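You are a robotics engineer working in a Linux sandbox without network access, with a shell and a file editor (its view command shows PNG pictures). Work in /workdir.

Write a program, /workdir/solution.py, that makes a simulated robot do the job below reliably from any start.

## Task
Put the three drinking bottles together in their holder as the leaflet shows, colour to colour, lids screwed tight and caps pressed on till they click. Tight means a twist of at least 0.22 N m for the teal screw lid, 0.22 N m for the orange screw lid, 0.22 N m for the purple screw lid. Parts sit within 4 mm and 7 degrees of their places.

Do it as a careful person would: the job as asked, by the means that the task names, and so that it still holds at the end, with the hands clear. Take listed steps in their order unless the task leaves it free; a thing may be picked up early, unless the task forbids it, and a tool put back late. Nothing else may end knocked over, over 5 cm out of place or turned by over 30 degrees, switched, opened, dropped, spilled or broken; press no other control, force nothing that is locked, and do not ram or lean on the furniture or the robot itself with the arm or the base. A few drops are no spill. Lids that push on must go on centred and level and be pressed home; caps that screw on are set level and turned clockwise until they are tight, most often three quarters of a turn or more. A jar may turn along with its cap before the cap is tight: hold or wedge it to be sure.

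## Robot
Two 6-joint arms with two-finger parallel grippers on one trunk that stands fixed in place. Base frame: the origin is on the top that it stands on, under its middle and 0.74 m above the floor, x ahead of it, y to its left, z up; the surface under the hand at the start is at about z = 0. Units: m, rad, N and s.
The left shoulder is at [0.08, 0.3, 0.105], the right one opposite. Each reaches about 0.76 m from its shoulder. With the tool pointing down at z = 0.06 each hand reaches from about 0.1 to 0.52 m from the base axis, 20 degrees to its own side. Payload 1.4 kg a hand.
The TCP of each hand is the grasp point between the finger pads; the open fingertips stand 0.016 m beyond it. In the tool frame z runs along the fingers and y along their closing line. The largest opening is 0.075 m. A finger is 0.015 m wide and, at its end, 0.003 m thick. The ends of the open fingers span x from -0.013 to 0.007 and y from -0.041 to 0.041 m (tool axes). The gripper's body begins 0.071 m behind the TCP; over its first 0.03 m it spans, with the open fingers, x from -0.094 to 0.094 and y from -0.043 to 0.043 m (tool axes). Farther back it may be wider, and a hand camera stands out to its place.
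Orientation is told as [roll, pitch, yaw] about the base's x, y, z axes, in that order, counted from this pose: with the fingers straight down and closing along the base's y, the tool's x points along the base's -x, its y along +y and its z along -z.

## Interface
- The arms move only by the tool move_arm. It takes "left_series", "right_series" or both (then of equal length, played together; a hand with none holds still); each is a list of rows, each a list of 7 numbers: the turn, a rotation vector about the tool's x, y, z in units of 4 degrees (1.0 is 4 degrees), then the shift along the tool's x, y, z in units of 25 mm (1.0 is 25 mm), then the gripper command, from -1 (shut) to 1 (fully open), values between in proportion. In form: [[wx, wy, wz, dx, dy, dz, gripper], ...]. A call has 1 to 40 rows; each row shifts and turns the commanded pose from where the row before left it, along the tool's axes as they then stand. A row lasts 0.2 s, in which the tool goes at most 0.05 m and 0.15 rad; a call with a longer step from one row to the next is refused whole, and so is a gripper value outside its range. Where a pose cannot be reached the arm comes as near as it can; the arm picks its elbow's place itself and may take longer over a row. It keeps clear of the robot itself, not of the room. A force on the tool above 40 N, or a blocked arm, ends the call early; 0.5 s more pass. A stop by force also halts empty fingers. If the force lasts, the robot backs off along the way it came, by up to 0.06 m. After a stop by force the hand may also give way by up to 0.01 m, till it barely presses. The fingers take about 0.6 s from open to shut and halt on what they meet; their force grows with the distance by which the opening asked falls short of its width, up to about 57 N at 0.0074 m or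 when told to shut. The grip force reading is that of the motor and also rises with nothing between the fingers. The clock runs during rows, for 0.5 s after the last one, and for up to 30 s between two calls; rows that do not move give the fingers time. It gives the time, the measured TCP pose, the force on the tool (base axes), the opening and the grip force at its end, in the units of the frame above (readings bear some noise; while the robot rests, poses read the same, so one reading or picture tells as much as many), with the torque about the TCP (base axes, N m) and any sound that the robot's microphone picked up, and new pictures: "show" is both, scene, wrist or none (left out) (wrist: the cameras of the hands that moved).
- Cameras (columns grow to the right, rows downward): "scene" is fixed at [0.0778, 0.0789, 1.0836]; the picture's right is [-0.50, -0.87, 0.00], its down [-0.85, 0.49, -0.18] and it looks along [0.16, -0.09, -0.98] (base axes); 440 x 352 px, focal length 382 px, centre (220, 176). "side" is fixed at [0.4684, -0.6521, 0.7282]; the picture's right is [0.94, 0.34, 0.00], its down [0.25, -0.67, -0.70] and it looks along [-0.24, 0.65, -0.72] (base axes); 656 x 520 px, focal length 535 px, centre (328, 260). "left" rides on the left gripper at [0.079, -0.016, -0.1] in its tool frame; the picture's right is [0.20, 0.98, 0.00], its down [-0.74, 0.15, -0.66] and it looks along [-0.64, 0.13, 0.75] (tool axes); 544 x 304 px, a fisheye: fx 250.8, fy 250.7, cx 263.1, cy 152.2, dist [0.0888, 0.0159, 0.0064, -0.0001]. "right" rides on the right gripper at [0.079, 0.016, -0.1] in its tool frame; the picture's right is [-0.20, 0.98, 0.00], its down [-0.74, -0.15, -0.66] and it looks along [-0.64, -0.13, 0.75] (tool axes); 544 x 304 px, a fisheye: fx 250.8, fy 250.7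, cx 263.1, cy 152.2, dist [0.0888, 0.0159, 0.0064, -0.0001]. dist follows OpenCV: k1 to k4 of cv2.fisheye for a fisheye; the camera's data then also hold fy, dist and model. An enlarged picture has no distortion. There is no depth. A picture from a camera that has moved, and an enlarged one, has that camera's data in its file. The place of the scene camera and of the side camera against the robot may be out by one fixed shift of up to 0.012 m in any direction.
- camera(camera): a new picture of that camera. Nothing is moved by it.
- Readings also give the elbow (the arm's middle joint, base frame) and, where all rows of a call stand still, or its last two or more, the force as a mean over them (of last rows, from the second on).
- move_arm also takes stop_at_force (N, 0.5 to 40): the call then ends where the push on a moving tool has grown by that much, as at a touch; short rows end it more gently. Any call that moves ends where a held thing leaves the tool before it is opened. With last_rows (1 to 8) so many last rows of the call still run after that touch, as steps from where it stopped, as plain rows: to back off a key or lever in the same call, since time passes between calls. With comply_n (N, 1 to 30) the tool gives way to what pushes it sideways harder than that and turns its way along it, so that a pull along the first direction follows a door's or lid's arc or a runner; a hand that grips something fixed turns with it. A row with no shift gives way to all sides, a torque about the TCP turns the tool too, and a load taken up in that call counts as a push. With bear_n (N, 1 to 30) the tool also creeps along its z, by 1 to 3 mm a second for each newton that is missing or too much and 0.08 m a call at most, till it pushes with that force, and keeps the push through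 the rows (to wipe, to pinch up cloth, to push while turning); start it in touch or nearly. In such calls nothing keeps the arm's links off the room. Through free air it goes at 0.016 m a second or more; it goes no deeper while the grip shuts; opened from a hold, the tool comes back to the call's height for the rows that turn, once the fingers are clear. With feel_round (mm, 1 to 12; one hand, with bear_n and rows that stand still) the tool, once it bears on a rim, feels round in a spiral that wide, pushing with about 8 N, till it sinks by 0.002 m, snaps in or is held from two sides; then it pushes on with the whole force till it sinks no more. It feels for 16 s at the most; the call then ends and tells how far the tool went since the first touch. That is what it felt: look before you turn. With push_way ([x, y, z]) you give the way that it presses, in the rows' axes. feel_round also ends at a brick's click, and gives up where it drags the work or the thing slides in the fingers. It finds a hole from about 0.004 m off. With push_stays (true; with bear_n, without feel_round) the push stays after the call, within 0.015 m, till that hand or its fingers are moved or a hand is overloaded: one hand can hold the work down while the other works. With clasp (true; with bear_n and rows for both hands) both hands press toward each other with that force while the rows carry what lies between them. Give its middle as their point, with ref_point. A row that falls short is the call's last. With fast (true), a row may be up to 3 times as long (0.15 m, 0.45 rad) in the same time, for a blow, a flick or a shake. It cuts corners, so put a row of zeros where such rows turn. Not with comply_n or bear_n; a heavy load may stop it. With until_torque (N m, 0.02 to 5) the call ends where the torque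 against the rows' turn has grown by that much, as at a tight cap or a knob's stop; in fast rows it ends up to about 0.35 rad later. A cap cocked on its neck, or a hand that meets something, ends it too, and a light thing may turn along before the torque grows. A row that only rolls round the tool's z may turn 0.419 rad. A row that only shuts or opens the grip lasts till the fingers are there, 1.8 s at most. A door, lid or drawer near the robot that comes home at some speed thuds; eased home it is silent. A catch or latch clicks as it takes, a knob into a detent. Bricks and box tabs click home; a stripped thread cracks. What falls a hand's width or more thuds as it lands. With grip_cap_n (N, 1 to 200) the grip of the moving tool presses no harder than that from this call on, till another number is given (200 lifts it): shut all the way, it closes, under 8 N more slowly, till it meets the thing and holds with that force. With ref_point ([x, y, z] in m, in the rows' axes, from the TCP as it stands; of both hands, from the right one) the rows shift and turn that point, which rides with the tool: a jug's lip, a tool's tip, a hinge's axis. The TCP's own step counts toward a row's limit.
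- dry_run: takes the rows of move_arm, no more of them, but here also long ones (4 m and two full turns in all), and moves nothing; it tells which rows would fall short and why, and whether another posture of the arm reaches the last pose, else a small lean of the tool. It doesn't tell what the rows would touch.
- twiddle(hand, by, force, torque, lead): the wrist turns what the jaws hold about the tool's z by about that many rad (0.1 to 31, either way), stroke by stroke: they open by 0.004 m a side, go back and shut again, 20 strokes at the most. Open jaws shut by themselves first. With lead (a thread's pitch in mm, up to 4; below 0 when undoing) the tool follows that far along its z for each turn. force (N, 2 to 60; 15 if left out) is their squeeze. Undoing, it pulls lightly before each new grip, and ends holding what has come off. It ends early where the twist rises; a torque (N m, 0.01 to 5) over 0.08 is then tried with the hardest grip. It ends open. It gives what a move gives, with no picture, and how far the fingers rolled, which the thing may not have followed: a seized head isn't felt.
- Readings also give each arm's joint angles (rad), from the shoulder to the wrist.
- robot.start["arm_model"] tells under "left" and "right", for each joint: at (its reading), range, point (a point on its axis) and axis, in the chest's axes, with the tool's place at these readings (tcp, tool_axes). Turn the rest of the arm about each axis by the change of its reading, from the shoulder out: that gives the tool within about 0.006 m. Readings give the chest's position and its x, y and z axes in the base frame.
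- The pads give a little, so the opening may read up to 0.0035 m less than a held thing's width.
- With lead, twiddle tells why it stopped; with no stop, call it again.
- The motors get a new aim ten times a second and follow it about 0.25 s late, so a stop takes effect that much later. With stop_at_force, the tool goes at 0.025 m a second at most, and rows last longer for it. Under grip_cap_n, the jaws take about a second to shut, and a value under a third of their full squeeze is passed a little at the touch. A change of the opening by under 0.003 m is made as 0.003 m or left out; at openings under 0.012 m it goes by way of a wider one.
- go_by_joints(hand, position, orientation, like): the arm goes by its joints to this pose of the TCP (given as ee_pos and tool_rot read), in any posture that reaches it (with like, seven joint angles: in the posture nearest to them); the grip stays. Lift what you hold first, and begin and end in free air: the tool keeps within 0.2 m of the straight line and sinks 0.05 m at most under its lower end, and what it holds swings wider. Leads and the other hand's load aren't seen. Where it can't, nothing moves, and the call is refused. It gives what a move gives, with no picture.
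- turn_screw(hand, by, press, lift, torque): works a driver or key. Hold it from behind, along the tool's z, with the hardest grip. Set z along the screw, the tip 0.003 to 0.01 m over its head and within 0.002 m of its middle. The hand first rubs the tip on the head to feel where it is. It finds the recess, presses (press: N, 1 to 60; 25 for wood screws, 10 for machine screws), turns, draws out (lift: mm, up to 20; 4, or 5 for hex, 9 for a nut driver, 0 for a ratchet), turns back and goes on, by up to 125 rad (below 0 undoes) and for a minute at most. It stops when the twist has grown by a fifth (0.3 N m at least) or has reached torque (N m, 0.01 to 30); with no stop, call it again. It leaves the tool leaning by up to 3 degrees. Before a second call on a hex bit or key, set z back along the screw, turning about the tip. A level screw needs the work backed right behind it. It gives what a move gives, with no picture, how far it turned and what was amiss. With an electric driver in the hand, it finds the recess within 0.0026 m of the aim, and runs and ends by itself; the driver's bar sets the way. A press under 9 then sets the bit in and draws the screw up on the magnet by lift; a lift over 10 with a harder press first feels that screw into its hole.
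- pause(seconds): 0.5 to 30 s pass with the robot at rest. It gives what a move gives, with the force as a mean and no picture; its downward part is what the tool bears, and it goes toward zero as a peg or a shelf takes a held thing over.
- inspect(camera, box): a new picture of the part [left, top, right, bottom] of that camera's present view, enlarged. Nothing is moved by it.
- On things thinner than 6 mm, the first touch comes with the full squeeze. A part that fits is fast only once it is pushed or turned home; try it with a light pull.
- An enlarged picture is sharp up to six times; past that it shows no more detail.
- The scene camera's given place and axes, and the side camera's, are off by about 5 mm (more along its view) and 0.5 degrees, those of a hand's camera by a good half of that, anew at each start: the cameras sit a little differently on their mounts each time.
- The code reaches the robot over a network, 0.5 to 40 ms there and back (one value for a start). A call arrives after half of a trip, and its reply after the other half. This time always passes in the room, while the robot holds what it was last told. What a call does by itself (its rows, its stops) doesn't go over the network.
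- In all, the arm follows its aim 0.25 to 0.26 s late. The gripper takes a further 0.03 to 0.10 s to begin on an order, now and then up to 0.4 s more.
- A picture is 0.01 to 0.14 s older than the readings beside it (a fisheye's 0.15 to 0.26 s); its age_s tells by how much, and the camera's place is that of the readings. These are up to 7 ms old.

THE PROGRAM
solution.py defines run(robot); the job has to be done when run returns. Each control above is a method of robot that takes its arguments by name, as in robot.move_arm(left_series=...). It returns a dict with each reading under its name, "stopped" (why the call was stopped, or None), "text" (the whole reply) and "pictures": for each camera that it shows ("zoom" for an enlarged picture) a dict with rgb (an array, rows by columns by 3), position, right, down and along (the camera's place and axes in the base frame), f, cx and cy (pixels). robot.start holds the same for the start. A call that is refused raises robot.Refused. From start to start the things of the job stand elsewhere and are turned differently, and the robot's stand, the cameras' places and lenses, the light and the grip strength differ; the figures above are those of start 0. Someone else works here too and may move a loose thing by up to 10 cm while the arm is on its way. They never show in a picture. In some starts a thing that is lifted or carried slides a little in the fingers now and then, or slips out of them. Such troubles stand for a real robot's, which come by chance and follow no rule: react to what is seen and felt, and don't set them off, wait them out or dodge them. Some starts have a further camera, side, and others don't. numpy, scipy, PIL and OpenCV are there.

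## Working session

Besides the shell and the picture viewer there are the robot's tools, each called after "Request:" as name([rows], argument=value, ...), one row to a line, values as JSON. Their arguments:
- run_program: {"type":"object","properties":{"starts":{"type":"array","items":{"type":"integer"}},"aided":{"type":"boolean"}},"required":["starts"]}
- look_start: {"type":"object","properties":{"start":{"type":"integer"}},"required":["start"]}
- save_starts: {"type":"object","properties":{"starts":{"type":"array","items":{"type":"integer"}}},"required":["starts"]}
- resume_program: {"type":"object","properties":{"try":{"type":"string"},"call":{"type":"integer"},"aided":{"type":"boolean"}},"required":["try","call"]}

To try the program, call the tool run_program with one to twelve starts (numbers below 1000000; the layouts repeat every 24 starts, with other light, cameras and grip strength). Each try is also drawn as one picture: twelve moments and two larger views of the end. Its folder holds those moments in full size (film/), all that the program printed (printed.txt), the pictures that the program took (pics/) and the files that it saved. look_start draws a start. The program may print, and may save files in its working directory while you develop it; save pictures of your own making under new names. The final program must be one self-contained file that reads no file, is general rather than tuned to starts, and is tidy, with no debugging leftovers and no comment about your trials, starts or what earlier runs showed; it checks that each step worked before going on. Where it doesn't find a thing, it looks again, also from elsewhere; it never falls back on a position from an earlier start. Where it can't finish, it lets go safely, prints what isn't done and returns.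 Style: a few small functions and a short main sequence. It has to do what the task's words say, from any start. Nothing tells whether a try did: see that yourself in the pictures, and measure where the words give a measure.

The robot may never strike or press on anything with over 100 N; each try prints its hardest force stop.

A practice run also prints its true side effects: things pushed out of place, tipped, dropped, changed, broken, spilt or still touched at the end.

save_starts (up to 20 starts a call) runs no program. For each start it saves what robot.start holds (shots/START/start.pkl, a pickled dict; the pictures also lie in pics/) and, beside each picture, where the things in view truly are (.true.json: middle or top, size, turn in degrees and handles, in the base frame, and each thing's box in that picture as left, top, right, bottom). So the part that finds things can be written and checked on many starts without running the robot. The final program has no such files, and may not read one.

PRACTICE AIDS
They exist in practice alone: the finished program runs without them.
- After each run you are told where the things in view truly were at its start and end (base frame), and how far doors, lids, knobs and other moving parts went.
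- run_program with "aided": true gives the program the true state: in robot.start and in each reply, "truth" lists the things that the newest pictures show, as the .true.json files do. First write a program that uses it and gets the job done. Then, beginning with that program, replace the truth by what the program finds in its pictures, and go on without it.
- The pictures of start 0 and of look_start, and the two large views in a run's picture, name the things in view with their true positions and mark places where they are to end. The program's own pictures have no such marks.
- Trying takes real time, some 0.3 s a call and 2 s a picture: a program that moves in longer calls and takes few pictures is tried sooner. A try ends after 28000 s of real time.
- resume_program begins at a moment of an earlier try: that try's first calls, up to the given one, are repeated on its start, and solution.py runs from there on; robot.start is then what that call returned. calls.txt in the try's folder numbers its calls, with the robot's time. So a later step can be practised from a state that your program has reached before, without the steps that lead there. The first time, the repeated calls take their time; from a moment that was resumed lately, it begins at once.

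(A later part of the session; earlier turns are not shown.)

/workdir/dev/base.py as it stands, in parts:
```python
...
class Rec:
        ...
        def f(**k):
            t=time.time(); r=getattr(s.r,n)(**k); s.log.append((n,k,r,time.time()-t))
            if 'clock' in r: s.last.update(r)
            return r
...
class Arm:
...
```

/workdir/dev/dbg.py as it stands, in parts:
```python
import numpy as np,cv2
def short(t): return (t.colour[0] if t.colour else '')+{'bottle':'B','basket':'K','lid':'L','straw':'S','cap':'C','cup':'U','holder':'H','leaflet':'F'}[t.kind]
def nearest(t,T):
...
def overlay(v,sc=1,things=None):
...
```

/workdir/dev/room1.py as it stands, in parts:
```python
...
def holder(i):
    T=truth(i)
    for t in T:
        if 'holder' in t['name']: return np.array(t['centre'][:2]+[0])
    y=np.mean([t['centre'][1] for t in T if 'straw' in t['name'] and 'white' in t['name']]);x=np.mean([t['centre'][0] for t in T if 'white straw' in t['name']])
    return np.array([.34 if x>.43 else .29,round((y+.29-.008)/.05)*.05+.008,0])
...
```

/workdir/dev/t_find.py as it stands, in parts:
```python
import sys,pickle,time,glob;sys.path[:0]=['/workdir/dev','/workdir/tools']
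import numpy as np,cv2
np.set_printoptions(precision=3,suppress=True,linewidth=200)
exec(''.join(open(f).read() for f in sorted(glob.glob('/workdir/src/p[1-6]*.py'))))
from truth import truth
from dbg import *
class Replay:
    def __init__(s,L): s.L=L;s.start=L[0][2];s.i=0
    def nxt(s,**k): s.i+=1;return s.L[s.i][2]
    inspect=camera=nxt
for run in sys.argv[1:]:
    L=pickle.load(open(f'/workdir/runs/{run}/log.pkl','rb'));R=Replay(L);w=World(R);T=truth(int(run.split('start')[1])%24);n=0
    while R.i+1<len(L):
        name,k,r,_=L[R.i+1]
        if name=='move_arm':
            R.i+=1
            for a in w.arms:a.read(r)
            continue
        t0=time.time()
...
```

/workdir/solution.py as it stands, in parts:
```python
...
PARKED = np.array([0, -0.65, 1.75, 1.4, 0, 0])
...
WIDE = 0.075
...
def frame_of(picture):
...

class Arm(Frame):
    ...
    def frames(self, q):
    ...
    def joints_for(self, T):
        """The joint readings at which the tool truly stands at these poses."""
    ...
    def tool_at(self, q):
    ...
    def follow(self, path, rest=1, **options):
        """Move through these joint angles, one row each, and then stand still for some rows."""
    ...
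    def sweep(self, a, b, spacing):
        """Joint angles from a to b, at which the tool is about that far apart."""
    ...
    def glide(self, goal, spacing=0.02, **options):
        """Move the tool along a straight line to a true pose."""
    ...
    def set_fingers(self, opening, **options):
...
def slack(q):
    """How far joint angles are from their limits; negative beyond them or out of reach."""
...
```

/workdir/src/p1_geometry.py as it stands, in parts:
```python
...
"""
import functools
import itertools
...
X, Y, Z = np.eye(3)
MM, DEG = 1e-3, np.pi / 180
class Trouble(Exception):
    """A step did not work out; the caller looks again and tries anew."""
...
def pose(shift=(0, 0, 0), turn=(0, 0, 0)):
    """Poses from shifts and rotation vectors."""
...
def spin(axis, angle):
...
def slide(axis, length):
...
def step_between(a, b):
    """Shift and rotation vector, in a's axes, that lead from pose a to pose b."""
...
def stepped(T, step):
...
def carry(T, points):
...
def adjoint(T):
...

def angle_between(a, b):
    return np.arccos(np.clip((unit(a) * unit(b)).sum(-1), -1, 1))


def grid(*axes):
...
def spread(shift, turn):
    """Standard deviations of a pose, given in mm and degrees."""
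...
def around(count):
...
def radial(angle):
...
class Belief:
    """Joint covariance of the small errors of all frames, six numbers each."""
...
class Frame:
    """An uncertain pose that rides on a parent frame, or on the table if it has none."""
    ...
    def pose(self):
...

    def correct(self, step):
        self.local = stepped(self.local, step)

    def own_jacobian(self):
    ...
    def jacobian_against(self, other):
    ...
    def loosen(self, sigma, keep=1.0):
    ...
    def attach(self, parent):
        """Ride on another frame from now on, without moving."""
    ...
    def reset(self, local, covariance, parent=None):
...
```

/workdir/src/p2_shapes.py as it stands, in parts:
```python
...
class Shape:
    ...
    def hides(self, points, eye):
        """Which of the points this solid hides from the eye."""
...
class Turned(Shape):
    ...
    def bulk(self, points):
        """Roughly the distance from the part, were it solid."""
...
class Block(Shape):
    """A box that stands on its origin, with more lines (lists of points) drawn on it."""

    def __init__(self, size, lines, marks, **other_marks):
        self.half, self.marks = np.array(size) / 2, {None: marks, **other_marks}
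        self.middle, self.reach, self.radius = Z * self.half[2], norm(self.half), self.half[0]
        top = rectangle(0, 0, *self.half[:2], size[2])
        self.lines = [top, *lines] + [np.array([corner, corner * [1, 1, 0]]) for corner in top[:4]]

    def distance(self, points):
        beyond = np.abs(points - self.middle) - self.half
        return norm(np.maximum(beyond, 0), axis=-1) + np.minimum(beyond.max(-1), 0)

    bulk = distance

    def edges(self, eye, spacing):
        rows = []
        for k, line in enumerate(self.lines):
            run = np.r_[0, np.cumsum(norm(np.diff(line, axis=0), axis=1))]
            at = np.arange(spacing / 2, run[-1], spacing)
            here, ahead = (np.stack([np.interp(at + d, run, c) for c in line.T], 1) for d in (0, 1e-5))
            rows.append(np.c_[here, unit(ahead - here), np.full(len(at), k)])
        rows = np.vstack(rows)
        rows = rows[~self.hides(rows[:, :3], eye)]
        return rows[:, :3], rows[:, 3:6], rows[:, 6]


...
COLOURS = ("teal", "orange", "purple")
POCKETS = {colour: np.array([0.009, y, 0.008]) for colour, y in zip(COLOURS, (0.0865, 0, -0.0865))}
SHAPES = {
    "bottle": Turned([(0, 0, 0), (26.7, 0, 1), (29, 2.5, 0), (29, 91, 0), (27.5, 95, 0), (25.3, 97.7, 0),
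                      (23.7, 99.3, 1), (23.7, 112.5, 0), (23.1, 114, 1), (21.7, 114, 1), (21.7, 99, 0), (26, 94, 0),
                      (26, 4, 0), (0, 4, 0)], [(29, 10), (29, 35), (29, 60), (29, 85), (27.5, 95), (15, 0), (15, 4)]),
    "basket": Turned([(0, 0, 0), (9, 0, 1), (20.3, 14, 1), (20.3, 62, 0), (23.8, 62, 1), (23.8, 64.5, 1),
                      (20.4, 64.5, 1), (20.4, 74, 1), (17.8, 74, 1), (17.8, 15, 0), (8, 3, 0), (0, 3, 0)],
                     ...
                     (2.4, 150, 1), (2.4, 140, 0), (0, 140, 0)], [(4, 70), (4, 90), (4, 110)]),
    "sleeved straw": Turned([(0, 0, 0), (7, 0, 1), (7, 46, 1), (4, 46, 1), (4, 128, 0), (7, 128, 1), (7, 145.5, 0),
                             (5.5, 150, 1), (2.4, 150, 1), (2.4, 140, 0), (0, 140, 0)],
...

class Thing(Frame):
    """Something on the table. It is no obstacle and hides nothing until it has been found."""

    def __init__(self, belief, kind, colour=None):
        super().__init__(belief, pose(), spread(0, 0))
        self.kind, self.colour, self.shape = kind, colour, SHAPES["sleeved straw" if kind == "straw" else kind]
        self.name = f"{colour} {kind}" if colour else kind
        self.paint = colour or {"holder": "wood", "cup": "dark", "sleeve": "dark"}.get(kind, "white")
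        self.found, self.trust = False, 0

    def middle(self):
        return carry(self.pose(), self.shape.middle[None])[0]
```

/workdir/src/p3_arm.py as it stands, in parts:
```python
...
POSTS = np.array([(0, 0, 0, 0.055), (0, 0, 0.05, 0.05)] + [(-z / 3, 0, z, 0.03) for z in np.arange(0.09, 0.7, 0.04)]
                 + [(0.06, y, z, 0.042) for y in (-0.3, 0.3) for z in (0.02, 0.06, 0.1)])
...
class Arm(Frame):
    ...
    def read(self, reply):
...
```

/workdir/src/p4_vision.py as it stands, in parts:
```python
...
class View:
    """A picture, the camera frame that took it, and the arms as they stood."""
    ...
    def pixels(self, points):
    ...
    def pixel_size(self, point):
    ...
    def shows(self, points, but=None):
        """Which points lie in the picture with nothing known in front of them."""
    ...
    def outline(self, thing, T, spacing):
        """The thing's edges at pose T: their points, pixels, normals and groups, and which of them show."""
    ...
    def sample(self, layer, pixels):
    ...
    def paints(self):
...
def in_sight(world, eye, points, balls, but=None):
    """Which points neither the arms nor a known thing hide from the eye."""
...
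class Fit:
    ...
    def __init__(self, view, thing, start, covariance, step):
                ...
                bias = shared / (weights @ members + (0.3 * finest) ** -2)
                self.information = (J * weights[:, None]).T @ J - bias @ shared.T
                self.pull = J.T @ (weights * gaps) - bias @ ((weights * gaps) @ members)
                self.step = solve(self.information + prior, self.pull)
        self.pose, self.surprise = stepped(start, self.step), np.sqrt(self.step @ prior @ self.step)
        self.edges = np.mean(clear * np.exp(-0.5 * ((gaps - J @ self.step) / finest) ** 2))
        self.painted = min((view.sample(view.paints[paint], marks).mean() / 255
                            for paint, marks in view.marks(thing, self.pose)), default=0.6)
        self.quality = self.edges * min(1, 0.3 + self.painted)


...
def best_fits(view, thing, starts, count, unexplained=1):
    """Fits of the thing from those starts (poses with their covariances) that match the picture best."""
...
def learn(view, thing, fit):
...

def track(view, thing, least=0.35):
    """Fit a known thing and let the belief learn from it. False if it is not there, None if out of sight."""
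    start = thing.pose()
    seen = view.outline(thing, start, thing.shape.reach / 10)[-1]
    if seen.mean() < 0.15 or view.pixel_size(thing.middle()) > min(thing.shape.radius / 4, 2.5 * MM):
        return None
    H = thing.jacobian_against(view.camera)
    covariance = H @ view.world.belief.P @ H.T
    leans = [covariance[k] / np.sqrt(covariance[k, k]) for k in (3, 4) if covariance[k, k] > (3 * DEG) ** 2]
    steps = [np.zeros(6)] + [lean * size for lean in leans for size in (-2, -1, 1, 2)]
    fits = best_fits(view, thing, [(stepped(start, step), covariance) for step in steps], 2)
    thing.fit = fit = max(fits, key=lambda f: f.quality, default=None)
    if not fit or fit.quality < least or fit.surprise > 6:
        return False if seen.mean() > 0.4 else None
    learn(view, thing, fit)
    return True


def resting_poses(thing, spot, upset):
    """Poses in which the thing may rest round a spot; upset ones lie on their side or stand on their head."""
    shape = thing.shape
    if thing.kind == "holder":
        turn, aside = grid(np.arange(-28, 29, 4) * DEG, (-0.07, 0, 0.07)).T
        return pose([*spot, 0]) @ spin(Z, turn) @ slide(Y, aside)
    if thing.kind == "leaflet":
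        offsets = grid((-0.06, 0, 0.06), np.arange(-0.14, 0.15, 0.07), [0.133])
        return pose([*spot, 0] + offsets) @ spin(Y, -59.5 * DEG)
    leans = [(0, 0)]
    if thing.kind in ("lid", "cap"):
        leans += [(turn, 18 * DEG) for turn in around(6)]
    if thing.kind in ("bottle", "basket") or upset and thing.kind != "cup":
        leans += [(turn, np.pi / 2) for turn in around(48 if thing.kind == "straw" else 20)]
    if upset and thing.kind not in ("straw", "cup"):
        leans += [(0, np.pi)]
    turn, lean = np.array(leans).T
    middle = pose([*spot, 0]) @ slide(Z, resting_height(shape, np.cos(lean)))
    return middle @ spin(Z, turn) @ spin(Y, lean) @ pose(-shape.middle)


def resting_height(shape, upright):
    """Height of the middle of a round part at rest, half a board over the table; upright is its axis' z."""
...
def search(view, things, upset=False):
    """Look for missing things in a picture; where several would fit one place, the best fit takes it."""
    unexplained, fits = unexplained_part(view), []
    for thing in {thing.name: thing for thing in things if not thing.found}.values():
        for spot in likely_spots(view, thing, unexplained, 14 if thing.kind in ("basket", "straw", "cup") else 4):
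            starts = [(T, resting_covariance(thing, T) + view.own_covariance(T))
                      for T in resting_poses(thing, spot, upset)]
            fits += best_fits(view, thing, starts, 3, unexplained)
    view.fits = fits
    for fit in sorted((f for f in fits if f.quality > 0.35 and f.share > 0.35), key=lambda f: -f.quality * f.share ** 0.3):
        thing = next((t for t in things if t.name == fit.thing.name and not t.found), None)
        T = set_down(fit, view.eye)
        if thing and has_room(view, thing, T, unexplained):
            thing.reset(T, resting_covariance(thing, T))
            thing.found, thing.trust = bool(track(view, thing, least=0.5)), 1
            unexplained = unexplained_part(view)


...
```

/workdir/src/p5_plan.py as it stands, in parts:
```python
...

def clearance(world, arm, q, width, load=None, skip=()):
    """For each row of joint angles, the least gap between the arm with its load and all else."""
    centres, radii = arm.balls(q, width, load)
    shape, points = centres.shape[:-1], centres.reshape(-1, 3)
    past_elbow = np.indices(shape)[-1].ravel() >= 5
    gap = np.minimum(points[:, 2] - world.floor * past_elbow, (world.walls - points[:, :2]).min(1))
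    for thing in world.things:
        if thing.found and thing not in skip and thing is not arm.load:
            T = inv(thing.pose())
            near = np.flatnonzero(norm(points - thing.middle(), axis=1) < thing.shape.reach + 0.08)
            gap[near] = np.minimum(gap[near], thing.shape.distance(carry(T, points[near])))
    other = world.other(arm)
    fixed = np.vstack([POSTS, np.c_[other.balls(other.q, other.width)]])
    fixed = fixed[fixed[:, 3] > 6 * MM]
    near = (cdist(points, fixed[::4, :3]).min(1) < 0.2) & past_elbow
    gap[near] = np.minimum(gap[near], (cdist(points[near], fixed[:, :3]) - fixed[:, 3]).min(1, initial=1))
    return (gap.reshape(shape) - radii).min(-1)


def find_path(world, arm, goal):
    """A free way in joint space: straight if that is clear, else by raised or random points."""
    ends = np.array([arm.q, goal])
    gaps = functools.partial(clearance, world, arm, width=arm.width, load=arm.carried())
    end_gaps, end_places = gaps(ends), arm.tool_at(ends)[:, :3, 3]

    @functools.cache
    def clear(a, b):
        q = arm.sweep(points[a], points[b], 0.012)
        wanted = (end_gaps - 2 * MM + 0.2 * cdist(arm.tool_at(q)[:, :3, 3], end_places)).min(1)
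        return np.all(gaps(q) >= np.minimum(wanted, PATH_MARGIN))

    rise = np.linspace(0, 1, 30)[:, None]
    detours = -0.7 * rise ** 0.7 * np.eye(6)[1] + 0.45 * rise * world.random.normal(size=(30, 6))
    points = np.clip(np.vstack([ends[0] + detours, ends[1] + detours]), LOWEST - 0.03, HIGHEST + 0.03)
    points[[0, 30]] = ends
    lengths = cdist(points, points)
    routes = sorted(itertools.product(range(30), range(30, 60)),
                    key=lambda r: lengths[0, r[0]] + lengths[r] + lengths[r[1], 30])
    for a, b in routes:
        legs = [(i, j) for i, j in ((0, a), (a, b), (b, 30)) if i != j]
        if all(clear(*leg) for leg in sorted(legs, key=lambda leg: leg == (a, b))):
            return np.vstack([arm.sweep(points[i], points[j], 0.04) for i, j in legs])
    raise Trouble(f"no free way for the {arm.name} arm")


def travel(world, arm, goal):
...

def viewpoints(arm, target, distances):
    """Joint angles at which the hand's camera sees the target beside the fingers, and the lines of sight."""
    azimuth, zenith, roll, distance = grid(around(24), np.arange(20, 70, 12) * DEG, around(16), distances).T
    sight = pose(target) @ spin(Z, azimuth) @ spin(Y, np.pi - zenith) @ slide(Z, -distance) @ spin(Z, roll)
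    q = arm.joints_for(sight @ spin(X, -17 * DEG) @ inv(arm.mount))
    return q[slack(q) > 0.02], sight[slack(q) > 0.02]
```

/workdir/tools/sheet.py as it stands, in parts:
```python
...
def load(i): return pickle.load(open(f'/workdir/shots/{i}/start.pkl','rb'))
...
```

View /workdir/view/m.png

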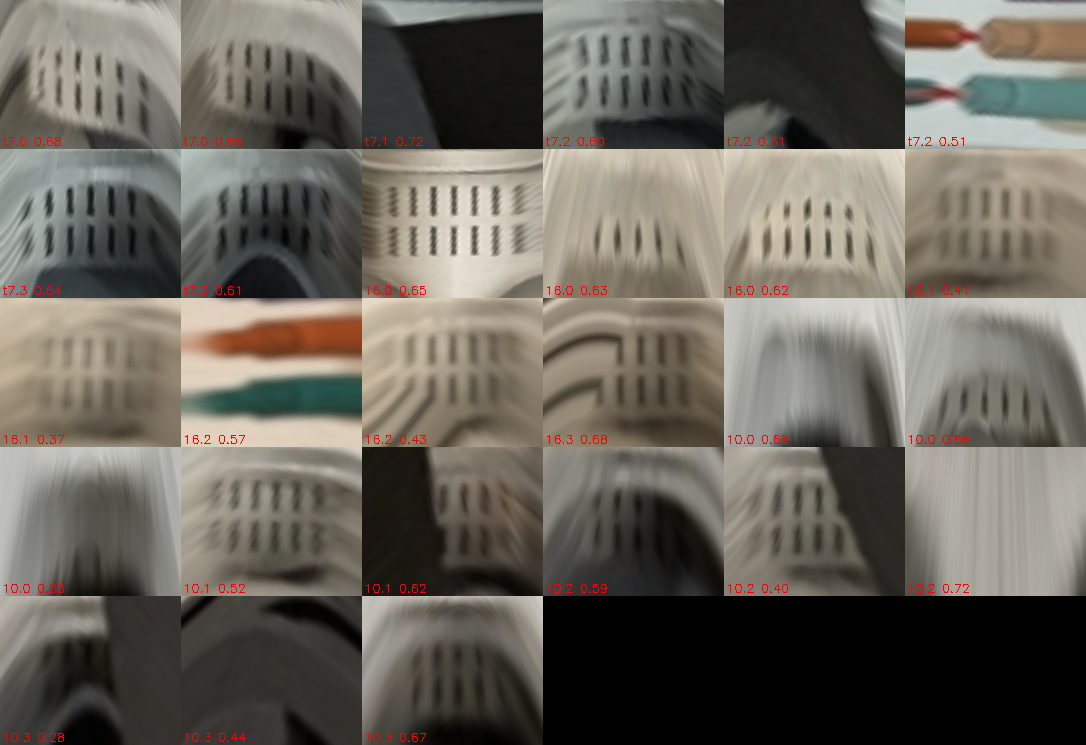

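```bash
cd /workdir && python - <<'E'
import re
p='src/p4_vision.py';s=open(p).read()
s=s.replace('''        self.quality = self.edges * min(1, 0.3 + self.painted)
''','''        self.quality = self.edges * min(1, 0.3 + self.painted) * len(gaps) / (len(gaps) + 5)
        if thing.kind == "basket":
            self.quality = self.edges * len(gaps) / (len(gaps) + 5) * slotted(view, thing, self.pose)


def slotted(view, basket, T):
    """A factor for a basket's fit: over 1 if the 18 slots show in its wall, under 1 if they do not."""
    eye = carry(inv(T), view.eye[None])[0]
    height, angle = grid((0.025, 0.031, 0.045, 0.051), np.arange(-55, 56, 2.5) * DEG + np.arctan2(eye[1], eye[0])).T
    wall = 0.0203 * radial(angle) + height[:, None] * Z
    seen = ~basket.shape.hides(wall, eye) & view.shows(carry(T, wall), basket)
    if seen.mean() < 0.25:
        return 0.85
    before, here, after = (np.log(view.sample(view.image, view.pixels(carry(T @ spin(Z, turn), wall[seen]))).mean(1) + 10)
                           for turn in (-10 * DEG, 0, 10 * DEG))
    ripple = np.clip(here - (before + after) / 2, -0.3, 0.3)
    return 0.5 + abs(np.mean(ripple * np.exp(18j * angle[seen]))) / np.sqrt(np.mean(ripple ** 2) / 2 + 0.012 ** 2)
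''')
s=s.replace('''    fits = best_fits(view, thing, [(stepped(start, step), covariance) for step in steps], 2)
    thing.fit = fit = max(fits, key=lambda f: f.quality, default=None)
    if not fit or fit.quality < least or fit.surprise > 6:
''','''    fits = best_fits(view, thing, [(stepped(start, step), covariance) for step in steps], 2)
    thing.fit = fit = max(fits, key=lambda f: f.quality, default=None)
    if not fit or fit.quality < least or fit.surprise > 6 or fit.share < 0.6 * seen.mean():
''')
open(p,'w').write(s)
E
export OMP_NUM_THREADS=1 OPENBLAS_NUM_THREADS=1; (python dev/t_find.py 009_start7 008_start10 > /tmp/a.txt & python dev/t_find.py 009_start16 009_start4 009_start15 009_start19 > /tmp/b.txt; wait; cat /tmp/a.txt /tmp/b.txt | python -c "
import sys
for l in sys.stdin:
    p=l.split();print(*p[:4],*[x for x in p[4:] if x[0] in 'KS' and not x.startswith(('K:/','S:/')) or '--' in x])")
```

```text
009_start7 0 scene 11.7s K:95/20 K:93/18 K:-- S:72/20 S:69/19 S:68/23 U:--
009_start7 1 left 2.7s K:52/146
009_start7 2 left 2.2s K:21/15 K:83/12 K:52/369
009_start7 3 left 2.3s K:82/9 K:87/10 K:54/118
009_start7 4 right 0.3s K:25/9
009_start7 5 right 2.5s K:86/17 S:63/11 S:58/10
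009_start7 6 right 0.4s K:74/12 S:58/8 S:58/8 S:59/10
009_start7 7 left 0.4s K:90/7
008_start10 0 scene 10.2s F:-- tB:-- K:92/13 K:56/12 K:55/81 S:69/15 S:68/16 S:-- U:--
008_start10 1 left 2.0s K:67/7 S:--
008_start10 2 left 2.5s K:45/6 K:75/7 K:59/7 S:--
008_start10 3 left 0.7s K:35/5 K:38/6 K:84/5 S:--
008_start10 4 right 0.6s K:55/5 K:44/6 K:51/6 S:--
008_start10 5 right 1.0s K:55/5 K:33/6 K:70/6 S:51/215
008_start10 6 right 1.0s S:62/6 S:65/6
008_start10 7 left 0.4s K:83/4
009_start16 0 scene 11.2s K:90/12 K:86/11 K:85/11 S:70/9 S:68/8 S:65/8
009_start16 1 left 0.4s K:54/8 K:45/9
009_start16 2 left 2.2s K:-- K:56/8
009_start16 3 left 1.7s K:63/9 K:91/6
009_start16 4 right 0.4s K:17/5 K:21/6
009_start16 5 right 1.8s K:60/6 S:53/5 S:-- S:54/8
009_start16 6 right 1.0s S:46/6 S:60/6 S:53/8
009_start16 7 left 0.3s
009_start4 0 scene 10.8s K:95/5 K:62/4 K:55/96 S:72/8 S:-- S:-- U:--
009_start15 0 scene 11.0s K:85/15 K:89/15 K:74/14 S:70/11 S:69/10 S:69/11 oC:-- pC:--
009_start19 0 scene 9.3s K:86/7 K:57/83 K:51/8 S:75/4 S:74/4 S:--
```

```bash
cd /workdir && python - <<'E'
p='src/p4_vision.py';s=open(p).read()
a=s.index('def track(');b=s.index('def resting_poses')
s=s[:a]+'''def track(view, thing, least=0.35):
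    """Fit a known thing, weigh the trust in it and let the belief learn from it. True if it shows."""
    start, detail = thing.pose(), thing.shape.radius / view.pixel_size(thing.middle())
    share = view.outline(thing, start, thing.shape.reach / 10)[-1].mean()
    if share < 0.15 or detail < 4 or view.pixel_size(thing.middle()) > 2.5 * MM:
        return False
    H = thing.jacobian_against(view.camera)
    covariance = H @ view.world.belief.P @ H.T
    leans = [covariance[k] / np.sqrt(covariance[k, k]) for k in (3, 4) if covariance[k, k] > (3 * DEG) ** 2]
    steps = [np.zeros(6)] + [lean * size for lean in leans for size in (-2, -1, 1, 2)]
    fits = best_fits(view, thing, [(stepped(start, step), covariance) for step in steps], 2)
    fit = max((f for f in fits if f.surprise < 6 and f.share > 0.6 * share), key=lambda f: f.quality, default=None)
    thing.fit = fit
    evidence = (fit.quality if fit else 0) - (0.52 if thing.kind == "basket" else 0.45)
    thing.trust = min(thing.trust + evidence * min(1, 1.5 * share) * min(1, detail / 20 + (evidence > 0)), 0.45)
    if fit and fit.quality >= least:
        learn(view, thing, fit)
    return bool(fit) and fit.quality >= least


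'''+s[b:]
s=s.replace('''    for thing in {thing.name: thing for thing in things if not thing.found}.values():''','''    for thing in {(thing.name, thing.shape): thing for thing in things if not thing.found}.values():''')
s=s.replace('''        thing = next((t for t in things if t.name == fit.thing.name and not t.found), None)
''','''        thing = next((t for t in things if (t.name, t.shape) == (fit.thing.name, fit.thing.shape) and not t.found), None)
''')
s=s.replace('''            thing.found, thing.trust = bool(track(view, thing, least=0.5)), 1
''','''            thing.trust = 0
            thing.found = track(view, thing, least=0.57 if thing.kind == "basket" else 0.5)
''')
s=s.replace('''    """Look for missing things in a picture; where several would fit one place, the best fit takes it."""
''','''    """Look for missing things in a picture; where several would fit one place, the best fit takes it."""
    if all(thing.found for thing in things):
        return
''')
open(p,'w').write(s)

p='src/p5_plan.py';s=open(p).read()
a=s.index('def clearance(');b=s.index('def find_path')
s=s[:a]+'''def clearance(world, arm, q, width, load=None, skip=(), floor_scale=1):
    """For each row of joint angles, the least gap between the arm with its load and all else."""
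    centres, radii = arm.balls(q, width, load)
    shape, points = centres.shape[:-1], centres.reshape(-1, 3)
    past_elbow = np.indices(shape)[-1].ravel() >= 5
    gap = (world.walls - points[:, :2]).min(1)
    for thing in world.things:
        if thing.found and thing not in skip and not thing.rides_on(arm):
            near = np.flatnonzero(cdist(points, [thing.middle()])[:, 0] < thing.shape.reach + 0.07)
            gap[near] = np.minimum(gap[near], thing.shape.distance(carry(inv(thing.pose()), points[near])))
    other = world.other(arm)
    fixed = np.vstack([POSTS, np.c_[other.balls(other.q, other.width)]])
    fixed = fixed[fixed[:, 3] > 3 * MM]
    near = (cdist(points, fixed[::5, :3]).min(1) < 0.18) & past_elbow
    gap[near] = np.minimum(gap[near], (cdist(points[near], fixed[:, :3]) - fixed[:, 3]).min(1, initial=1))
    above = centres[..., 5:, 2] - radii[5:] - world.floor
    return np.minimum(gap.reshape(shape) - radii, floor_scale * above.min(-1, keepdims=True)).min(-1)


'''+s[b:s.index('def viewpoints')]
open(p,'w').write(s.rstrip()+'\n')

p='src/p1_geometry.py';s=open(p).read()
s=s.replace('''    def correct(self, step):
        self.local = stepped(self.local, step)
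''','''    def rides_on(self, frame):
        return self.parent is frame or self.parent is not None and self.parent.rides_on(frame)

    def correct(self, step):
        self.local = stepped(self.local, step)
''',1)
s=s.replace('''def angle_between(''','''def spun_like(T, like):
    """Pose T, spun about its own z axis so that it is turned as nearly as can be like another."""
    R = T[:3, :3].T @ like[:3, :3]
    return T @ spin(Z, np.arctan2(R[1, 0] - R[0, 1], R[0, 0] + R[1, 1]))


def angle_between(''')
open(p,'w').write(s)
E
cat > src/p6_world.py <<'E'


# ---------------------------------------------------------------------------------------------- the world

BOARD, OVER_ALL, SURE = 0.008, 0.17, 0.28


class World:
    """The robot and all that is known of the table."""

    def __init__(self, robot):
        self.robot, self.belief, self.random = robot, Belief(), np.random.default_rng(0)
        self.arms = [Arm(self.belief, robot, name) for name in ("left", "right")]
        self.scene = Frame(self.belief, frame_of(robot.start["pictures"]["scene"]), spread(8, 0.5))
        self.holder, self.leaflet = Thing(self.belief, "holder"), Thing(self.belief, "leaflet")
        self.parts = {kind: [Thing(self.belief, kind, None if kind in ("basket", "straw") else colour)
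                             for colour in COLOURS] for kind in SEATS}
        self.needed = [self.holder, self.leaflet, *itertools.chain(*self.parts.values())]
        self.things = self.needed + [Thing(self.belief, "cup") for _ in COLOURS]
        self.table = np.array([[-0.04, -0.7], [0.72, 0.85]])
        self.floor, self.walls, self.upset = OVER_ALL, np.array([0.5, 0.5]), False

    def other(self, arm):
        return self.arms[arm is self.arms[0]]

    def overview(self):
        """The scene camera's picture, put together from nine enlarged ones."""
        first = self.robot.start["pictures"]["scene"]
        height, width = first["rgb"].shape[:2]
        tiles = [[self.robot.inspect(camera="scene", box=[j * width / 3, i * height / 3, (j + 1) * width / 3,
                                                          (i + 1) * height / 3])["pictures"]["zoom"]["rgb"]
                  for j in range(3)] for i in range(3)]
        rgb = np.vstack([np.hstack([cv2.resize(tile, (width, height)) for tile in row]) for row in tiles])
        return View(self, {"rgb": rgb, **{k: 3 * first[k] for k in ("f", "cx", "cy")}}, self.scene, pose())

    def wide_view(self, arm):
        picture = self.robot.camera(camera=arm.name)["pictures"][arm.name]
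        return View(self, picture, arm.camera, inv(arm.reading @ arm.mount) @ frame_of(picture))

    def close_view(self, arm, points):
        """A picture enlarged round some points, from a hand's camera or, with no arm, from the scene camera."""
        name, camera = (arm.name, arm.camera) if arm else ("scene", self.scene)
        whole = View(self, self.robot.start["pictures"][name], camera, pose())
        pixels = np.clip(whole.pixels(points), 0, whole.size)
        half = np.clip(np.ptp(pixels, axis=0).max() / 2 + 15, 45, 150) * np.ones(2) if arm else whole.size / 12
        middle = np.clip((pixels.max(0) + pixels.min(0)) / 2, half, whole.size - half)
        picture = self.robot.inspect(camera=name, box=np.r_[middle - half, middle + half].tolist())["pictures"]["zoom"]
        return View(self, picture, camera, inv(arm.reading @ arm.mount) @ frame_of(picture) if arm else pose())

    def follow_things(self, view, first=()):
        """Track the known things in a picture, and return those that show."""
        rest = sorted((t for t in self.things if t not in first), key=lambda t: t.paint in ("white", "dark"))
        shown = [thing for thing in [*first, *rest] if thing.found and track(view, thing)]
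        for thing in self.things:
            thing.found = thing.found and (thing.trust > -0.05 or thing.parent is not None)
        return shown

    def take_in(self, view):
        """Track the known things in a picture and search it for the missing ones."""
        self.follow_things(view)
        if not all(thing.found for thing in self.needed):
            search(view, [self.holder])
            search(view, [self.leaflet])
            for paint in (*COLOURS, "white", "dark"):
                search(view, [thing for thing in self.things if thing.paint == paint], self.upset)

    def look_at(self, arm, things, points=None):
        """Close looks from the hand's camera and from the scene camera; the things that either one shows."""
        if points is None:
            points = np.vstack([carry(thing.pose(), thing.shape.hull()[:, :3]) for thing in things])
        return {thing for eye in (arm, None) for thing in self.follow_things(self.close_view(eye, points), things)}

    def mark_out(self):
        """Bound the table and the walls, which are laid out round the holder."""
        if self.holder.found and self.walls[1] == 0.5:
            x, y, _ = self.holder.middle()
            self.table = np.array([[-0.04, y - 0.57], [x + 0.38, y + 0.6]])
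            self.walls = np.array([x + 0.39, y + 0.6])


def park(world, arm):
    travel(world, arm, PARKED)


def move_to_see(world, points, weights):
    """Bring the camera of either hand to where it sees most of these weighted points; returns that arm."""
    choices = []
    for arm in world.arms:
        q = world.random.uniform([-1.9, -0.8, 0.6, 0, -1.1, -1.6], [1.9, 1.3, 2.7, 1.45, 1.1, 1.6], (2500, 6))
        eyes = arm.tool_at(q) @ arm.mount
        q, eyes = (a[(eyes[:, 2, 2] < -0.35) & (eyes[:, 2, 3] > OVER_ALL + 0.04)] for a in (q, eyes))
        x, y, z = np.moveaxis(carry(inv(eyes), points), -1, 0)
        distance = np.sqrt(x * x + y * y + z * z)
        steep = eyes[:, 2, 3, None] / distance
        worth = weights * (np.abs(x) < 0.8 * z) * (np.abs(y + 0.25 * z) < 0.27 * z) \
            * np.exp(-((distance - 0.3) / 0.25) ** 2 - ((steep - 0.75) / 0.25) ** 2)
        best = np.argsort(-worth.sum(1))[:40]
        other = world.other(arm)
        balls = np.vstack([POSTS, np.c_[other.balls(PARKED, WIDE)]])
        for k in best[clearance(world, arm, q[best], arm.width) > 0.025][:12]:
            seen = in_sight(world, eyes[k, :3, 3], points, balls)
            choices.append((worth[k] @ seen * (1 - 0.04 * norm(q[k] - arm.q)), arm, q[k]))
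    for _, arm, q in sorted(choices, key=lambda choice: -choice[0]):
        with contextlib.suppress(Trouble):
            park(world, world.other(arm))
            travel(world, arm, q)
            return arm
    raise Trouble("no place to look from")


def survey(world):
    """Look, from above and then with the hands' cameras, until the place of every part is sure."""
    world.floor = OVER_ALL
    view = world.overview()
    world.take_in(view)
    world.mark_out()
    cells = grid(*(np.arange(a, b, 0.02) for a, b in zip(*world.table)), [0.03])
    unseen = 1 - 0.8 * view.shows(cells)
    world.bare = bare_table(view)
    for _ in range(25):
        doubtful = [t for t in world.needed if t.found and t.trust < SURE and not t.parent]
        if doubtful:
            thing = min(doubtful, key=lambda t: t.trust)
            points = carry(thing.pose(), thing.shape.hull()[:, :3])
            world.follow_things(world.close_view(None, points))
            if thing.found and thing.trust < SURE:
                arm = move_to_see(world, thing.middle()[None] + thing.shape.reach * Z / 2, 1)
                world.follow_things(world.close_view(arm, points))
        elif not all(thing.found for thing in world.needed):
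            view = world.wide_view(move_to_see(world, cells, unseen))
            world.take_in(view)
            world.mark_out()
            unseen *= 1 - 0.8 * view.shows(cells) * (norm(cells - view.eye, axis=1) < 0.55)
        else:
            break
    for arm in world.arms:
        park(world, arm)
    world.floor = BOARD


def bare_table(view):
    """Points on the table, each with the radius within which the picture shows no board or other thing."""
    xs, ys = (np.arange(a, b, 0.01) for a, b in zip(*view.world.table))
    cells = grid(xs, ys, [0])
    plain = view.shows(cells) & (view.sample(view.paints["white"], view.pixels(cells)) > 250)
    room = cv2.distanceTransform(np.pad(plain.reshape(len(xs), -1), 1).astype(np.uint8), cv2.DIST_L2, 5)
    return cells, 0.01 * room[1:-1, 1:-1].ravel()
E
sed -i 's/^import functools/import contextlib\nimport functools/' src/p1_geometry.py
python - <<'E'
p='/workdir/src/p2_shapes.py';s=open(p).read()
s=s.replace('''    bulk = distance
''','''    bulk = distance

    def hull(self):
        return np.c_[self.middle + self.half * grid(*[(-1, 1)] * 3), np.zeros(8)]
''')
s=s.replace('''

class Thing(Frame):''','''
# In the leaflet's order: what each part sits on, how high over that one's foot, and how deep it goes in.
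SEATS = {"bottle": ("holder", 0, 0.026), "basket": ("bottle", 0.052, 0.062), "lid": ("bottle", 0.1, 0.014),
         "straw": ("lid", -0.092, 0.128), "cap": ("lid", 0.029, 0.029)}


class Thing(Frame):''')
open(p,'w').write(s)
E
cat > src/p7_grasp.py <<'E'


# ---------------------------------------------------------------------------------------------- grasps

# For each part, the heights on its axis at which it may be held, and its width there.
HOLDS = {"bottle": ((0.078, 0.06), 0.058), "basket": ((0.069,), 0.0476), "lid": ((0.021, 0.028), 0.057),
         "straw": ((0.145,), 0.014), "cap": ((0.023, 0.029), 0.039)}
SPINS = spin(Z, around(48))
STAND_OFF, LIFT = 0.06, 0.06


def opening_for(part):
    return min(HOLDS[part.kind][1] + 0.022, WIDE)


def grips_on(arm, part):
    """Poses of the tool in the part's axes, with the fingers across it, and how much each is disliked."""
    heights = HOLDS[part.kind][0]
    height, tilt, back = grid(heights, np.arange(-150, 151, 10) * DEG, (0, 6 * MM)).T
    grips = slide(Z, height) @ spin(Y, np.pi - tilt) @ slide(Z, -back)
    hand = arm.links[-1][1]
    free = (part.shape.distance(carry(grips, hand[:, :3])) - hand[:, 3]).min(1) > 8 * MM
    dislike = ((tilt - 30 * DEG) / (60 * DEG)) ** 2 / 2 + 0.3 * (height != heights[0]) + 0.6 * (back > 0)
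    return grips[free], dislike[free]


def hold_costs(world, arm, part, T, grips, rise):
    """For each spin of the part at pose T and each grip, the cost of holding it there and above; inf if that fails."""
    tool = (T @ SPINS)[:, None] @ grips
    q = arm.joints_for(np.array([tool, tool @ slide(Z, -STAND_OFF), slide(Z, rise / 2) @ tool, slide(Z, rise) @ tool]))
    room, costs = slack(q).min(0), np.full(tool.shape[:2], np.inf)
    able = (room > 0.03) & (tool[..., 2, 3] - np.abs(tool[..., 2, 1]) * opening_for(part) / 2 > world.floor)
    if able.any():
        gap = clearance(world, arm, q[:3, able], opening_for(part), skip=[part], floor_scale=4).min(0)
        bent = np.abs(q[0, able, 4:]) @ [0.25, 0.1] + np.maximum(0, 1 - room[able] / 0.15) ** 2
        costs[able] = np.where(gap > 2.5 * MM, bent + 4 * np.maximum(0, 1 - gap / 0.015) ** 2, np.inf)
    return costs


def seat_costs(world, arm, part, T, grips):
    """The costs of putting a part at its place; a lid must also have room for a turn clockwise."""
    costs = hold_costs(world, arm, part, T, grips, SEATS[part.kind][2] + 0.03)
    if part.kind == "lid":
        costs = np.mean([np.roll(costs, k, 0) for k in range(9)], 0)
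    return costs


def best_grip(arm, part, start_costs, end_costs):
    """The cheapest grip that serves at both ends: its cost, its pose in the part, and the part's spin at the start."""
    grips, costs = grips_on(arm, part)
    at_start = start_costs(grips)
    costs = costs + at_start.min(0)
    able = np.isfinite(costs)
    if able.any():
        costs[able] += end_costs(grips[able]).min(0)
    k = costs.argmin()
    return costs[k], arm, grips[k], SPINS[at_start[:, k].argmin()]


def plan_move(world, part, start, end_costs):
    """The cheapest way for either arm to take a part from a pose, given the costs at the far end."""
    return min((best_grip(arm, part, functools.partial(hold_costs, world, arm, part, start, rise=LIFT),
                          functools.partial(end_costs, arm)) for arm in world.arms), key=lambda plan: plan[0])


def stopovers(world, part):
    """Poses on the bare table, in random order, in which a part may be put down for a new grip."""
    cells, room = world.bare
    near = (cells[:, 0] > 0.1) & (cells[:, 0] < 0.5) & (np.abs(cells[:, 1]) < 0.5) & (room > 0.025)
    for cell in world.random.permutation(cells[near]):
        lean = world.random.choice({"bottle": (0, 90, 90), "basket": (0, 0, 86)}.get(part.kind, (0,))) * DEG
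        T = pose(cell + (resting_height(part.shape, np.cos(lean)) - BOARD / 2) * Z) \
            @ spin(Z, world.random.uniform(0, 2 * np.pi)) @ spin(Y, lean) @ pose(-part.shape.middle)
        hull = carry(T, part.shape.hull()[:, :3])
        beneath = cdist(carry(T, np.outer((0, 0.5, 1), Z * part.shape.height))[:, :2], cells[:, :2]).argmin(1)
        if room[beneath].min() > 0.02 and all(t.shape.bulk(carry(inv(t.pose()), hull)).min() > 0.02
                                              for t in world.things if t.found and t is not part):
            yield T


def plan_stopover(world, part, goal, first_leg):
    """The best of some stopovers from which the part can go to its goal; first_leg prices the way there."""
    best, usable = (np.inf, None, None), 0
    for T in itertools.islice(stopovers(world, part), 150):
        leg = first_leg(T)
        if leg[0] < best[0]:
            cost = leg[0] + plan_move(world, part, T, lambda arm, grips: seat_costs(world, arm, part, goal, grips))[0]
            best = min(best, (cost, leg, T), key=lambda choice: choice[0])
        usable += np.isfinite(best[0])
        if usable > 25:
            break
    return best
E
cat > src/p8_skills.py <<'E'


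# ---------------------------------------------------------------------------------------------- handling

def pick(world, arm, part, grip, turn):
    """Close in on a part in two looks, grip it and lift it."""
    planned = part.pose() @ turn
    arm.set_fingers(opening_for(part))
    travel(world, arm, arm.joints_for(planned @ grip @ slide(Z, -STAND_OFF)))
    for back in (0.025, 0):
        if part not in world.look_at(arm, [part]):
            part.trust = min(part.trust, 0.1)
            raise Trouble(f"the {part.name} does not show where it was")
        if arm.glide(spun_like(part.pose(), planned) @ grip @ slide(Z, -back)):
            raise Trouble(f"the hand met something on its way to the {part.name}")
    note("at grasp", step_between(arm.tool.pose(), spun_like(part.pose(), planned) @ grip))
    arm.set_fingers(0)
    note("width", arm.width, arm.reply[f"{arm.name}_finger_force"])
    if abs(arm.width - HOLDS[part.kind][1] + 2 * MM) > 7 * MM:
        part.trust = 0
        raise Trouble(f"the fingers closed to {arm.width / MM:.0f} mm on the {part.name}")
    take_over(world, arm, part)
    carry_to(arm, slide(Z, LIFT) @ part.pose())


def take_over(world, arm, part):
    """From now on the part rides with the tool, centred between the fingers."""
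    if part.shape is SHAPES["sleeved straw"]:
        sleeve = Thing(world.belief, "sleeve")
        sleeve.reset(part.pose(), np.diag(spread(1, 1) ** 2))
        part.shape, sleeve.found, sleeve.trust = SHAPES["straw"], True, SURE
        world.things.append(sleeve)
    held = inv(arm.tool.pose()) @ part.pose()
    upright = np.cross(held[:3, 2], held[:3, 2] * [1, 0, 1])
    height = carry(inv(held), np.zeros((1, 3)))[0, 2]
    centre = carry(held, height * Z[None])[0]
    held = pose(centre * [1, 0, 1], upright) @ pose(-centre) @ held
    A = adjoint(inv(held))
    part.reset(held, A * spread([2, 0.6, 2], [1.5, 2.5, 1.5]) ** 2 @ A.T, arm.tool)
    arm.load = part


def carry_to(arm, T, **options):
    """Move the held part along a straight line to a pose."""
    stopped = arm.glide(spun_like(T, arm.load.pose()) @ inv(arm.load.local), **options)
    if stopped:
        note("stopped", stopped)
    if arm.width < HOLDS[arm.load.kind][1] - 0.01:
        raise Trouble(f"the {arm.load.name} slipped out of the fingers")
    return stopped


def misfit(part, T):
    """How far a part is beside and above a pose, and how far it leans from it."""
    here = inv(T) @ part.pose()
    return norm(here[:2, 3]), here[2, 3], angle_between(here[:3, 2], Z)


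def line_up(world, arm, seat, local, height):
    """Hold the part that high over its place, and look and correct until it is centred and level."""
    part = arm.load
    for _ in range(6):
        A = adjoint(inv(part.local))
        world.belief.P[part.slot, part.slot] += A * spread([0.5, 0.1, 0.5], [0.1, 0.7, 0.1]) ** 2 @ A.T
        foot = part.pose()[:3, 3]
        shown = world.look_at(arm, [part, seat], foot + 0.045 * grid(*[(-1, 1)] * 3))
        beside, above, lean = misfit(part, seat.pose() @ local)
        note("line up", part in shown, seat in shown, np.array([beside / MM, above / MM, lean / DEG]))
        if beside < 0.7 * MM and lean < 1.2 * DEG and abs(above - height) < 4 * MM:
            return
        carry_to(arm, seat.pose() @ local @ slide(Z, height), rest=2)


def let_go(world, arm, parent):
    """Open the fingers and back away along them."""
    part, arm.load = arm.load, None
    arm.set_fingers(opening_for(part))
    part.attach(parent)
    part.loosen(spread(1.5, 1.5))
    arm.glide(arm.tool.pose() @ slide(Z, -STAND_OFF))


def bring_over(world, arm, T, costs, rise):
    """Carry the held part to a point over a pose, turned as the costs favour."""
    if not np.isfinite(costs.min()):
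        raise Trouble(f"the {arm.load.name} cannot be put down as it is held")
    travel(world, arm, arm.joints_for(slide(Z, rise) @ T @ SPINS[costs.argmin()] @ inv(arm.load.local)))


def put(world, arm, seat, local):
    part, depth = arm.load, SEATS[arm.load.kind][2]
    goal = seat.pose() @ local
    bring_over(world, arm, goal, seat_costs(world, arm, part, goal, inv(part.local)[None]), depth + 0.03)
    line_up(world, arm, seat, local, depth + 0.008)
E
cat > dev/harness.py <<'E'


# ---- development harness
import sys, pickle, io, time, os
sys.path[:0] = ['/workdir/dev', '/workdir/tools']
from base import Rec
from dbg import short, overlay
np.set_printoptions(precision=4, suppress=True, linewidth=200)
LOG = open('notes.txt', 'a')
ROBOT = None
def note(*a):
    print(f'[{len(ROBOT.log) - 1 + ROBOT.base}]', *a, file=LOG, flush=True)
class _P(pickle.Pickler):
    def persistent_id(s, o):
        if o is ROBOT: return ('robot', 0)
        if isinstance(o, type) and globals().get(o.__name__) is o and o.__module__ == __name__: return ('cls', o.__name__)
        if isinstance(o, Shape): return ('shape', [k for k, v in SHAPES.items() if v is o][0])
        if isinstance(o, Fit): return ('none', 0)
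class _U(pickle.Unpickler):
    def persistent_load(s, p): return {'robot': lambda: ROBOT, 'cls': lambda: globals()[p[1]], 'shape': lambda: SHAPES[p[1]], 'none': lambda: None}[p[0]]()
def checkpoint(world, tag, *extra):
    n = len(ROBOT.log) - 1 + ROBOT.base
    _P(open(f'ck_{tag}.pkl', 'wb')).dump((n, ROBOT.start, world, extra)); note('checkpoint', tag)
def restore(path):
    n, start, world, extra = _U(open(path, 'rb')).load(); ROBOT.base = n; ROBOT.start = start
    return (world, *extra)
_follow_things = World.follow_things
os.makedirs('ov', exist_ok=True)
def _ft(self, view, first=()):
    for t in self.things: t.fit = None
    r = _follow_things(self, view, first)
    cam = 'scene' if view.camera is self.scene else 'hand'
    note('  see', cam, ' '.join(f"{short(t)}{'' if t in r else '!'}:{t.fit.quality * 100:.0f}" if t.fit else f'{short(t)}:none' for t in self.things if t.fit or t in first))
    cv2.imwrite(f'ov/{len(ROBOT.log) - 1 + ROBOT.base:04d}.jpg', overlay(view, 1))
    return r
World.follow_things = _ft
_follow = Arm.follow
def _fo(self, path, rest=1, **o):
    r = _follow(self, path, rest, **o)
    if len(path):
        e = step_between(self.frames(path[-1])[-1], self.reading); R = self.reading[:3, :3]
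        note('  move', self.name, len(path), 'err', (R @ e[:3] / MM).round(1), (R @ e[3:] / DEG).round(1), 'F', self.reply[self.name + '_wrist_force'], 'T', self.reply[self.name + '_torque'], 'w', self.width, r or '', self.reply.get('sound', '') or '')
    return r
Arm.follow = _fo
def start_dev(robot):
    global ROBOT
    ROBOT = Rec(robot); ROBOT.base = 0
    return ROBOT
def end_dev():
    slim = [(n, k, {a: b for a, b in r.items() if a != 'pictures'} if i and not KEEP else r, dt) for i, (n, k, r, dt) in enumerate(ROBOT.log)]
    pickle.dump(slim, open('log.pkl', 'wb'))
KEEP = False
E
sed -i "s/'leaflet':'F'}/'leaflet':'F','sleeve':'V'}/" dev/dbg.py
cat > dev/x1.py <<'E'
def run(robot):
    robot = start_dev(robot)
    try:
        world = World(robot)
        for arm in world.arms:
            up = arm.q - 0.6 * np.eye(6)[1]
            arm.follow(np.vstack([arm.sweep(arm.q, up, 0.03), arm.sweep(up, PARKED, 0.04)]))
        survey(world)
        note([(short(t), round(t.trust, 2)) for t in world.things])
        checkpoint(world, 'survey')
        part = world.parts['bottle'][0]; local = pose(POCKETS['teal']); goal = world.holder.pose() @ local
        t0 = time.time()
        cost, arm, grip, turn = plan_move(world, part, part.pose(), lambda arm, grips: seat_costs(world, arm, part, goal, grips))
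        note('plan', cost, arm.name, grip[:3, 2:].T.ravel(), time.time() - t0)
        pick(world, arm, part, grip, turn)
        put(world, arm, world.holder, local)
        checkpoint(world, 'hover', arm)
        for h in (0.028, 0.02, 0.012, 0.008, 0.004, 0, -0.004, -0.008):
            carry_to(arm, world.holder.pose() @ local @ slide(Z, h), rest=2)
            note(misfit(part, world.holder.pose() @ local))
        let_go(world, arm, world.holder)
        world.look_at(arm, [part]); note(part.local[:3, 2:].T)
        park(world, arm)
    finally:
        end_dev()
E
cat > tools/build.sh <<'E'
#!/bin/bash
cd /workdir; cat src/p[1-8]*.py dev/harness.py "$@" > solution.py; python -m py_compile solution.py
E
chmod +x tools/build.sh; tools/build.sh dev/x1.py; head -30 runs/009_start7/calls.txt | cut -c1-150
```

```text
1 3.0 s move_arm
2 5.9 s move_arm
3 5.9 s inspect
4 5.9 s inspect
5 6.0 s inspect
6 6.0 s inspect
7 6.0 s inspect
8 6.0 s inspect
9 6.1 s inspect
10 6.1 s inspect
11 6.1 s inspect
12 9.7 s move_arm
13 9.8 s camera
14 11.9 s move_arm
15 12.0 s camera
16 13.9 s move_arm
17 14.0 s camera
18 16.9 s move_arm
19 21.7 s move_arm
20 21.7 s camera
21 24.6 s move_arm
22 24.6 s camera
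23 27.0 s move_arm
24 27.0 s camera
25 28.9 s move_arm
26 31.8 s move_arm
27 31.8 s camera
```

Request:
run_program(starts=[5], aided=true)

```text
start 5: the program ran to its end; ended at 120 s after 77 calls; force stops 0; side effects: none; picture: runs/010_start5/film.png
truly, at the start (base frame, m): teal drinking bottle middle [0.428, 0.298, 0.065], turned -90.0 degrees; white fruit basket middle [0.182, 0.268, 0.037], turned 53.0 degrees; white straw middle [0.46, -0.205, 0.083], turned -88.0 degrees; orange drinking bottle middle [0.48, 0.191, 0.065], turned 168.0 degrees; white fruit basket middle [0.306, 0.298, 0.045], turned -90.0 degrees; white straw middle [0.463, -0.281, 0.083], turned -88.0 degrees; purple drinking bottle middle [0.436, 0.393, 0.065], turned 171.0 degrees; white fruit basket middle [0.375, 0.198, 0.045], turned -106.0 degrees; white straw middle [0.465, -0.357, 0.083], turned -88.0 degrees; teal screw lid middle [0.378, -0.36, 0.026], turned -88.0 degrees; teal dust cap middle [0.288, -0.39, 0.026], turned -50.0 degrees; orange screw lid middle [0.373, -0.208, 0.026], turned -88.0 degrees; orange dust cap middle [0.225, -0.41, 0.022], turned 86.0 degrees; purple screw lid middle [0.376, -0.284, 0.026], turned -88.0 degrees; purple dust cap middle [0.296, -0.278, 0.026], turned 135.0 degrees; grey bottle board middle [0.368, 0.298, 0.025], turned -90.0 degrees
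truly, at the end (base frame, m): teal drinking bottle middle [0.35, 0.095, 0.065], turned -124.0 degrees; white fruit basket middle [0.182, 0.268, 0.037], turned 53.0 degrees; white straw middle [0.46, -0.205, 0.083], turned -88.0 degrees; orange drinking bottle middle [0.48, 0.191, 0.065], turned 168.0 degrees; white fruit basket middle [0.306, 0.298, 0.045], turned -90.0 degrees; white straw middle [0.463, -0.281, 0.083], turned -88.0 degrees; purple drinking bottle middle [0.436, 0.393, 0.065], turned 171.0 degrees; white fruit basket middle [0.375, 0.198, 0.045], turned -106.0 degrees; white straw middle [0.465, -0.357, 0.083], turned -88.0 degrees; teal screw lid middle [0.378, -0.36, 0.026], turned -88.0 degrees; teal dust cap middle [0.288, -0.39, 0.026], turned -50.0 degrees; orange screw lid middle [0.373, -0.208, 0.026], turned -88.0 degrees; orange dust cap middle [0.225, -0.41, 0.022], turned 86.0 degrees; purple screw lid middle [0.376, -0.284, 0.026], turned -88.0 degrees; purple dust cap middle [0.296, -0.278, 0.026], turned 135.0 degrees; grey bottle board middle [0.368, 0.298, 0.025], turned -90.0 degrees
```

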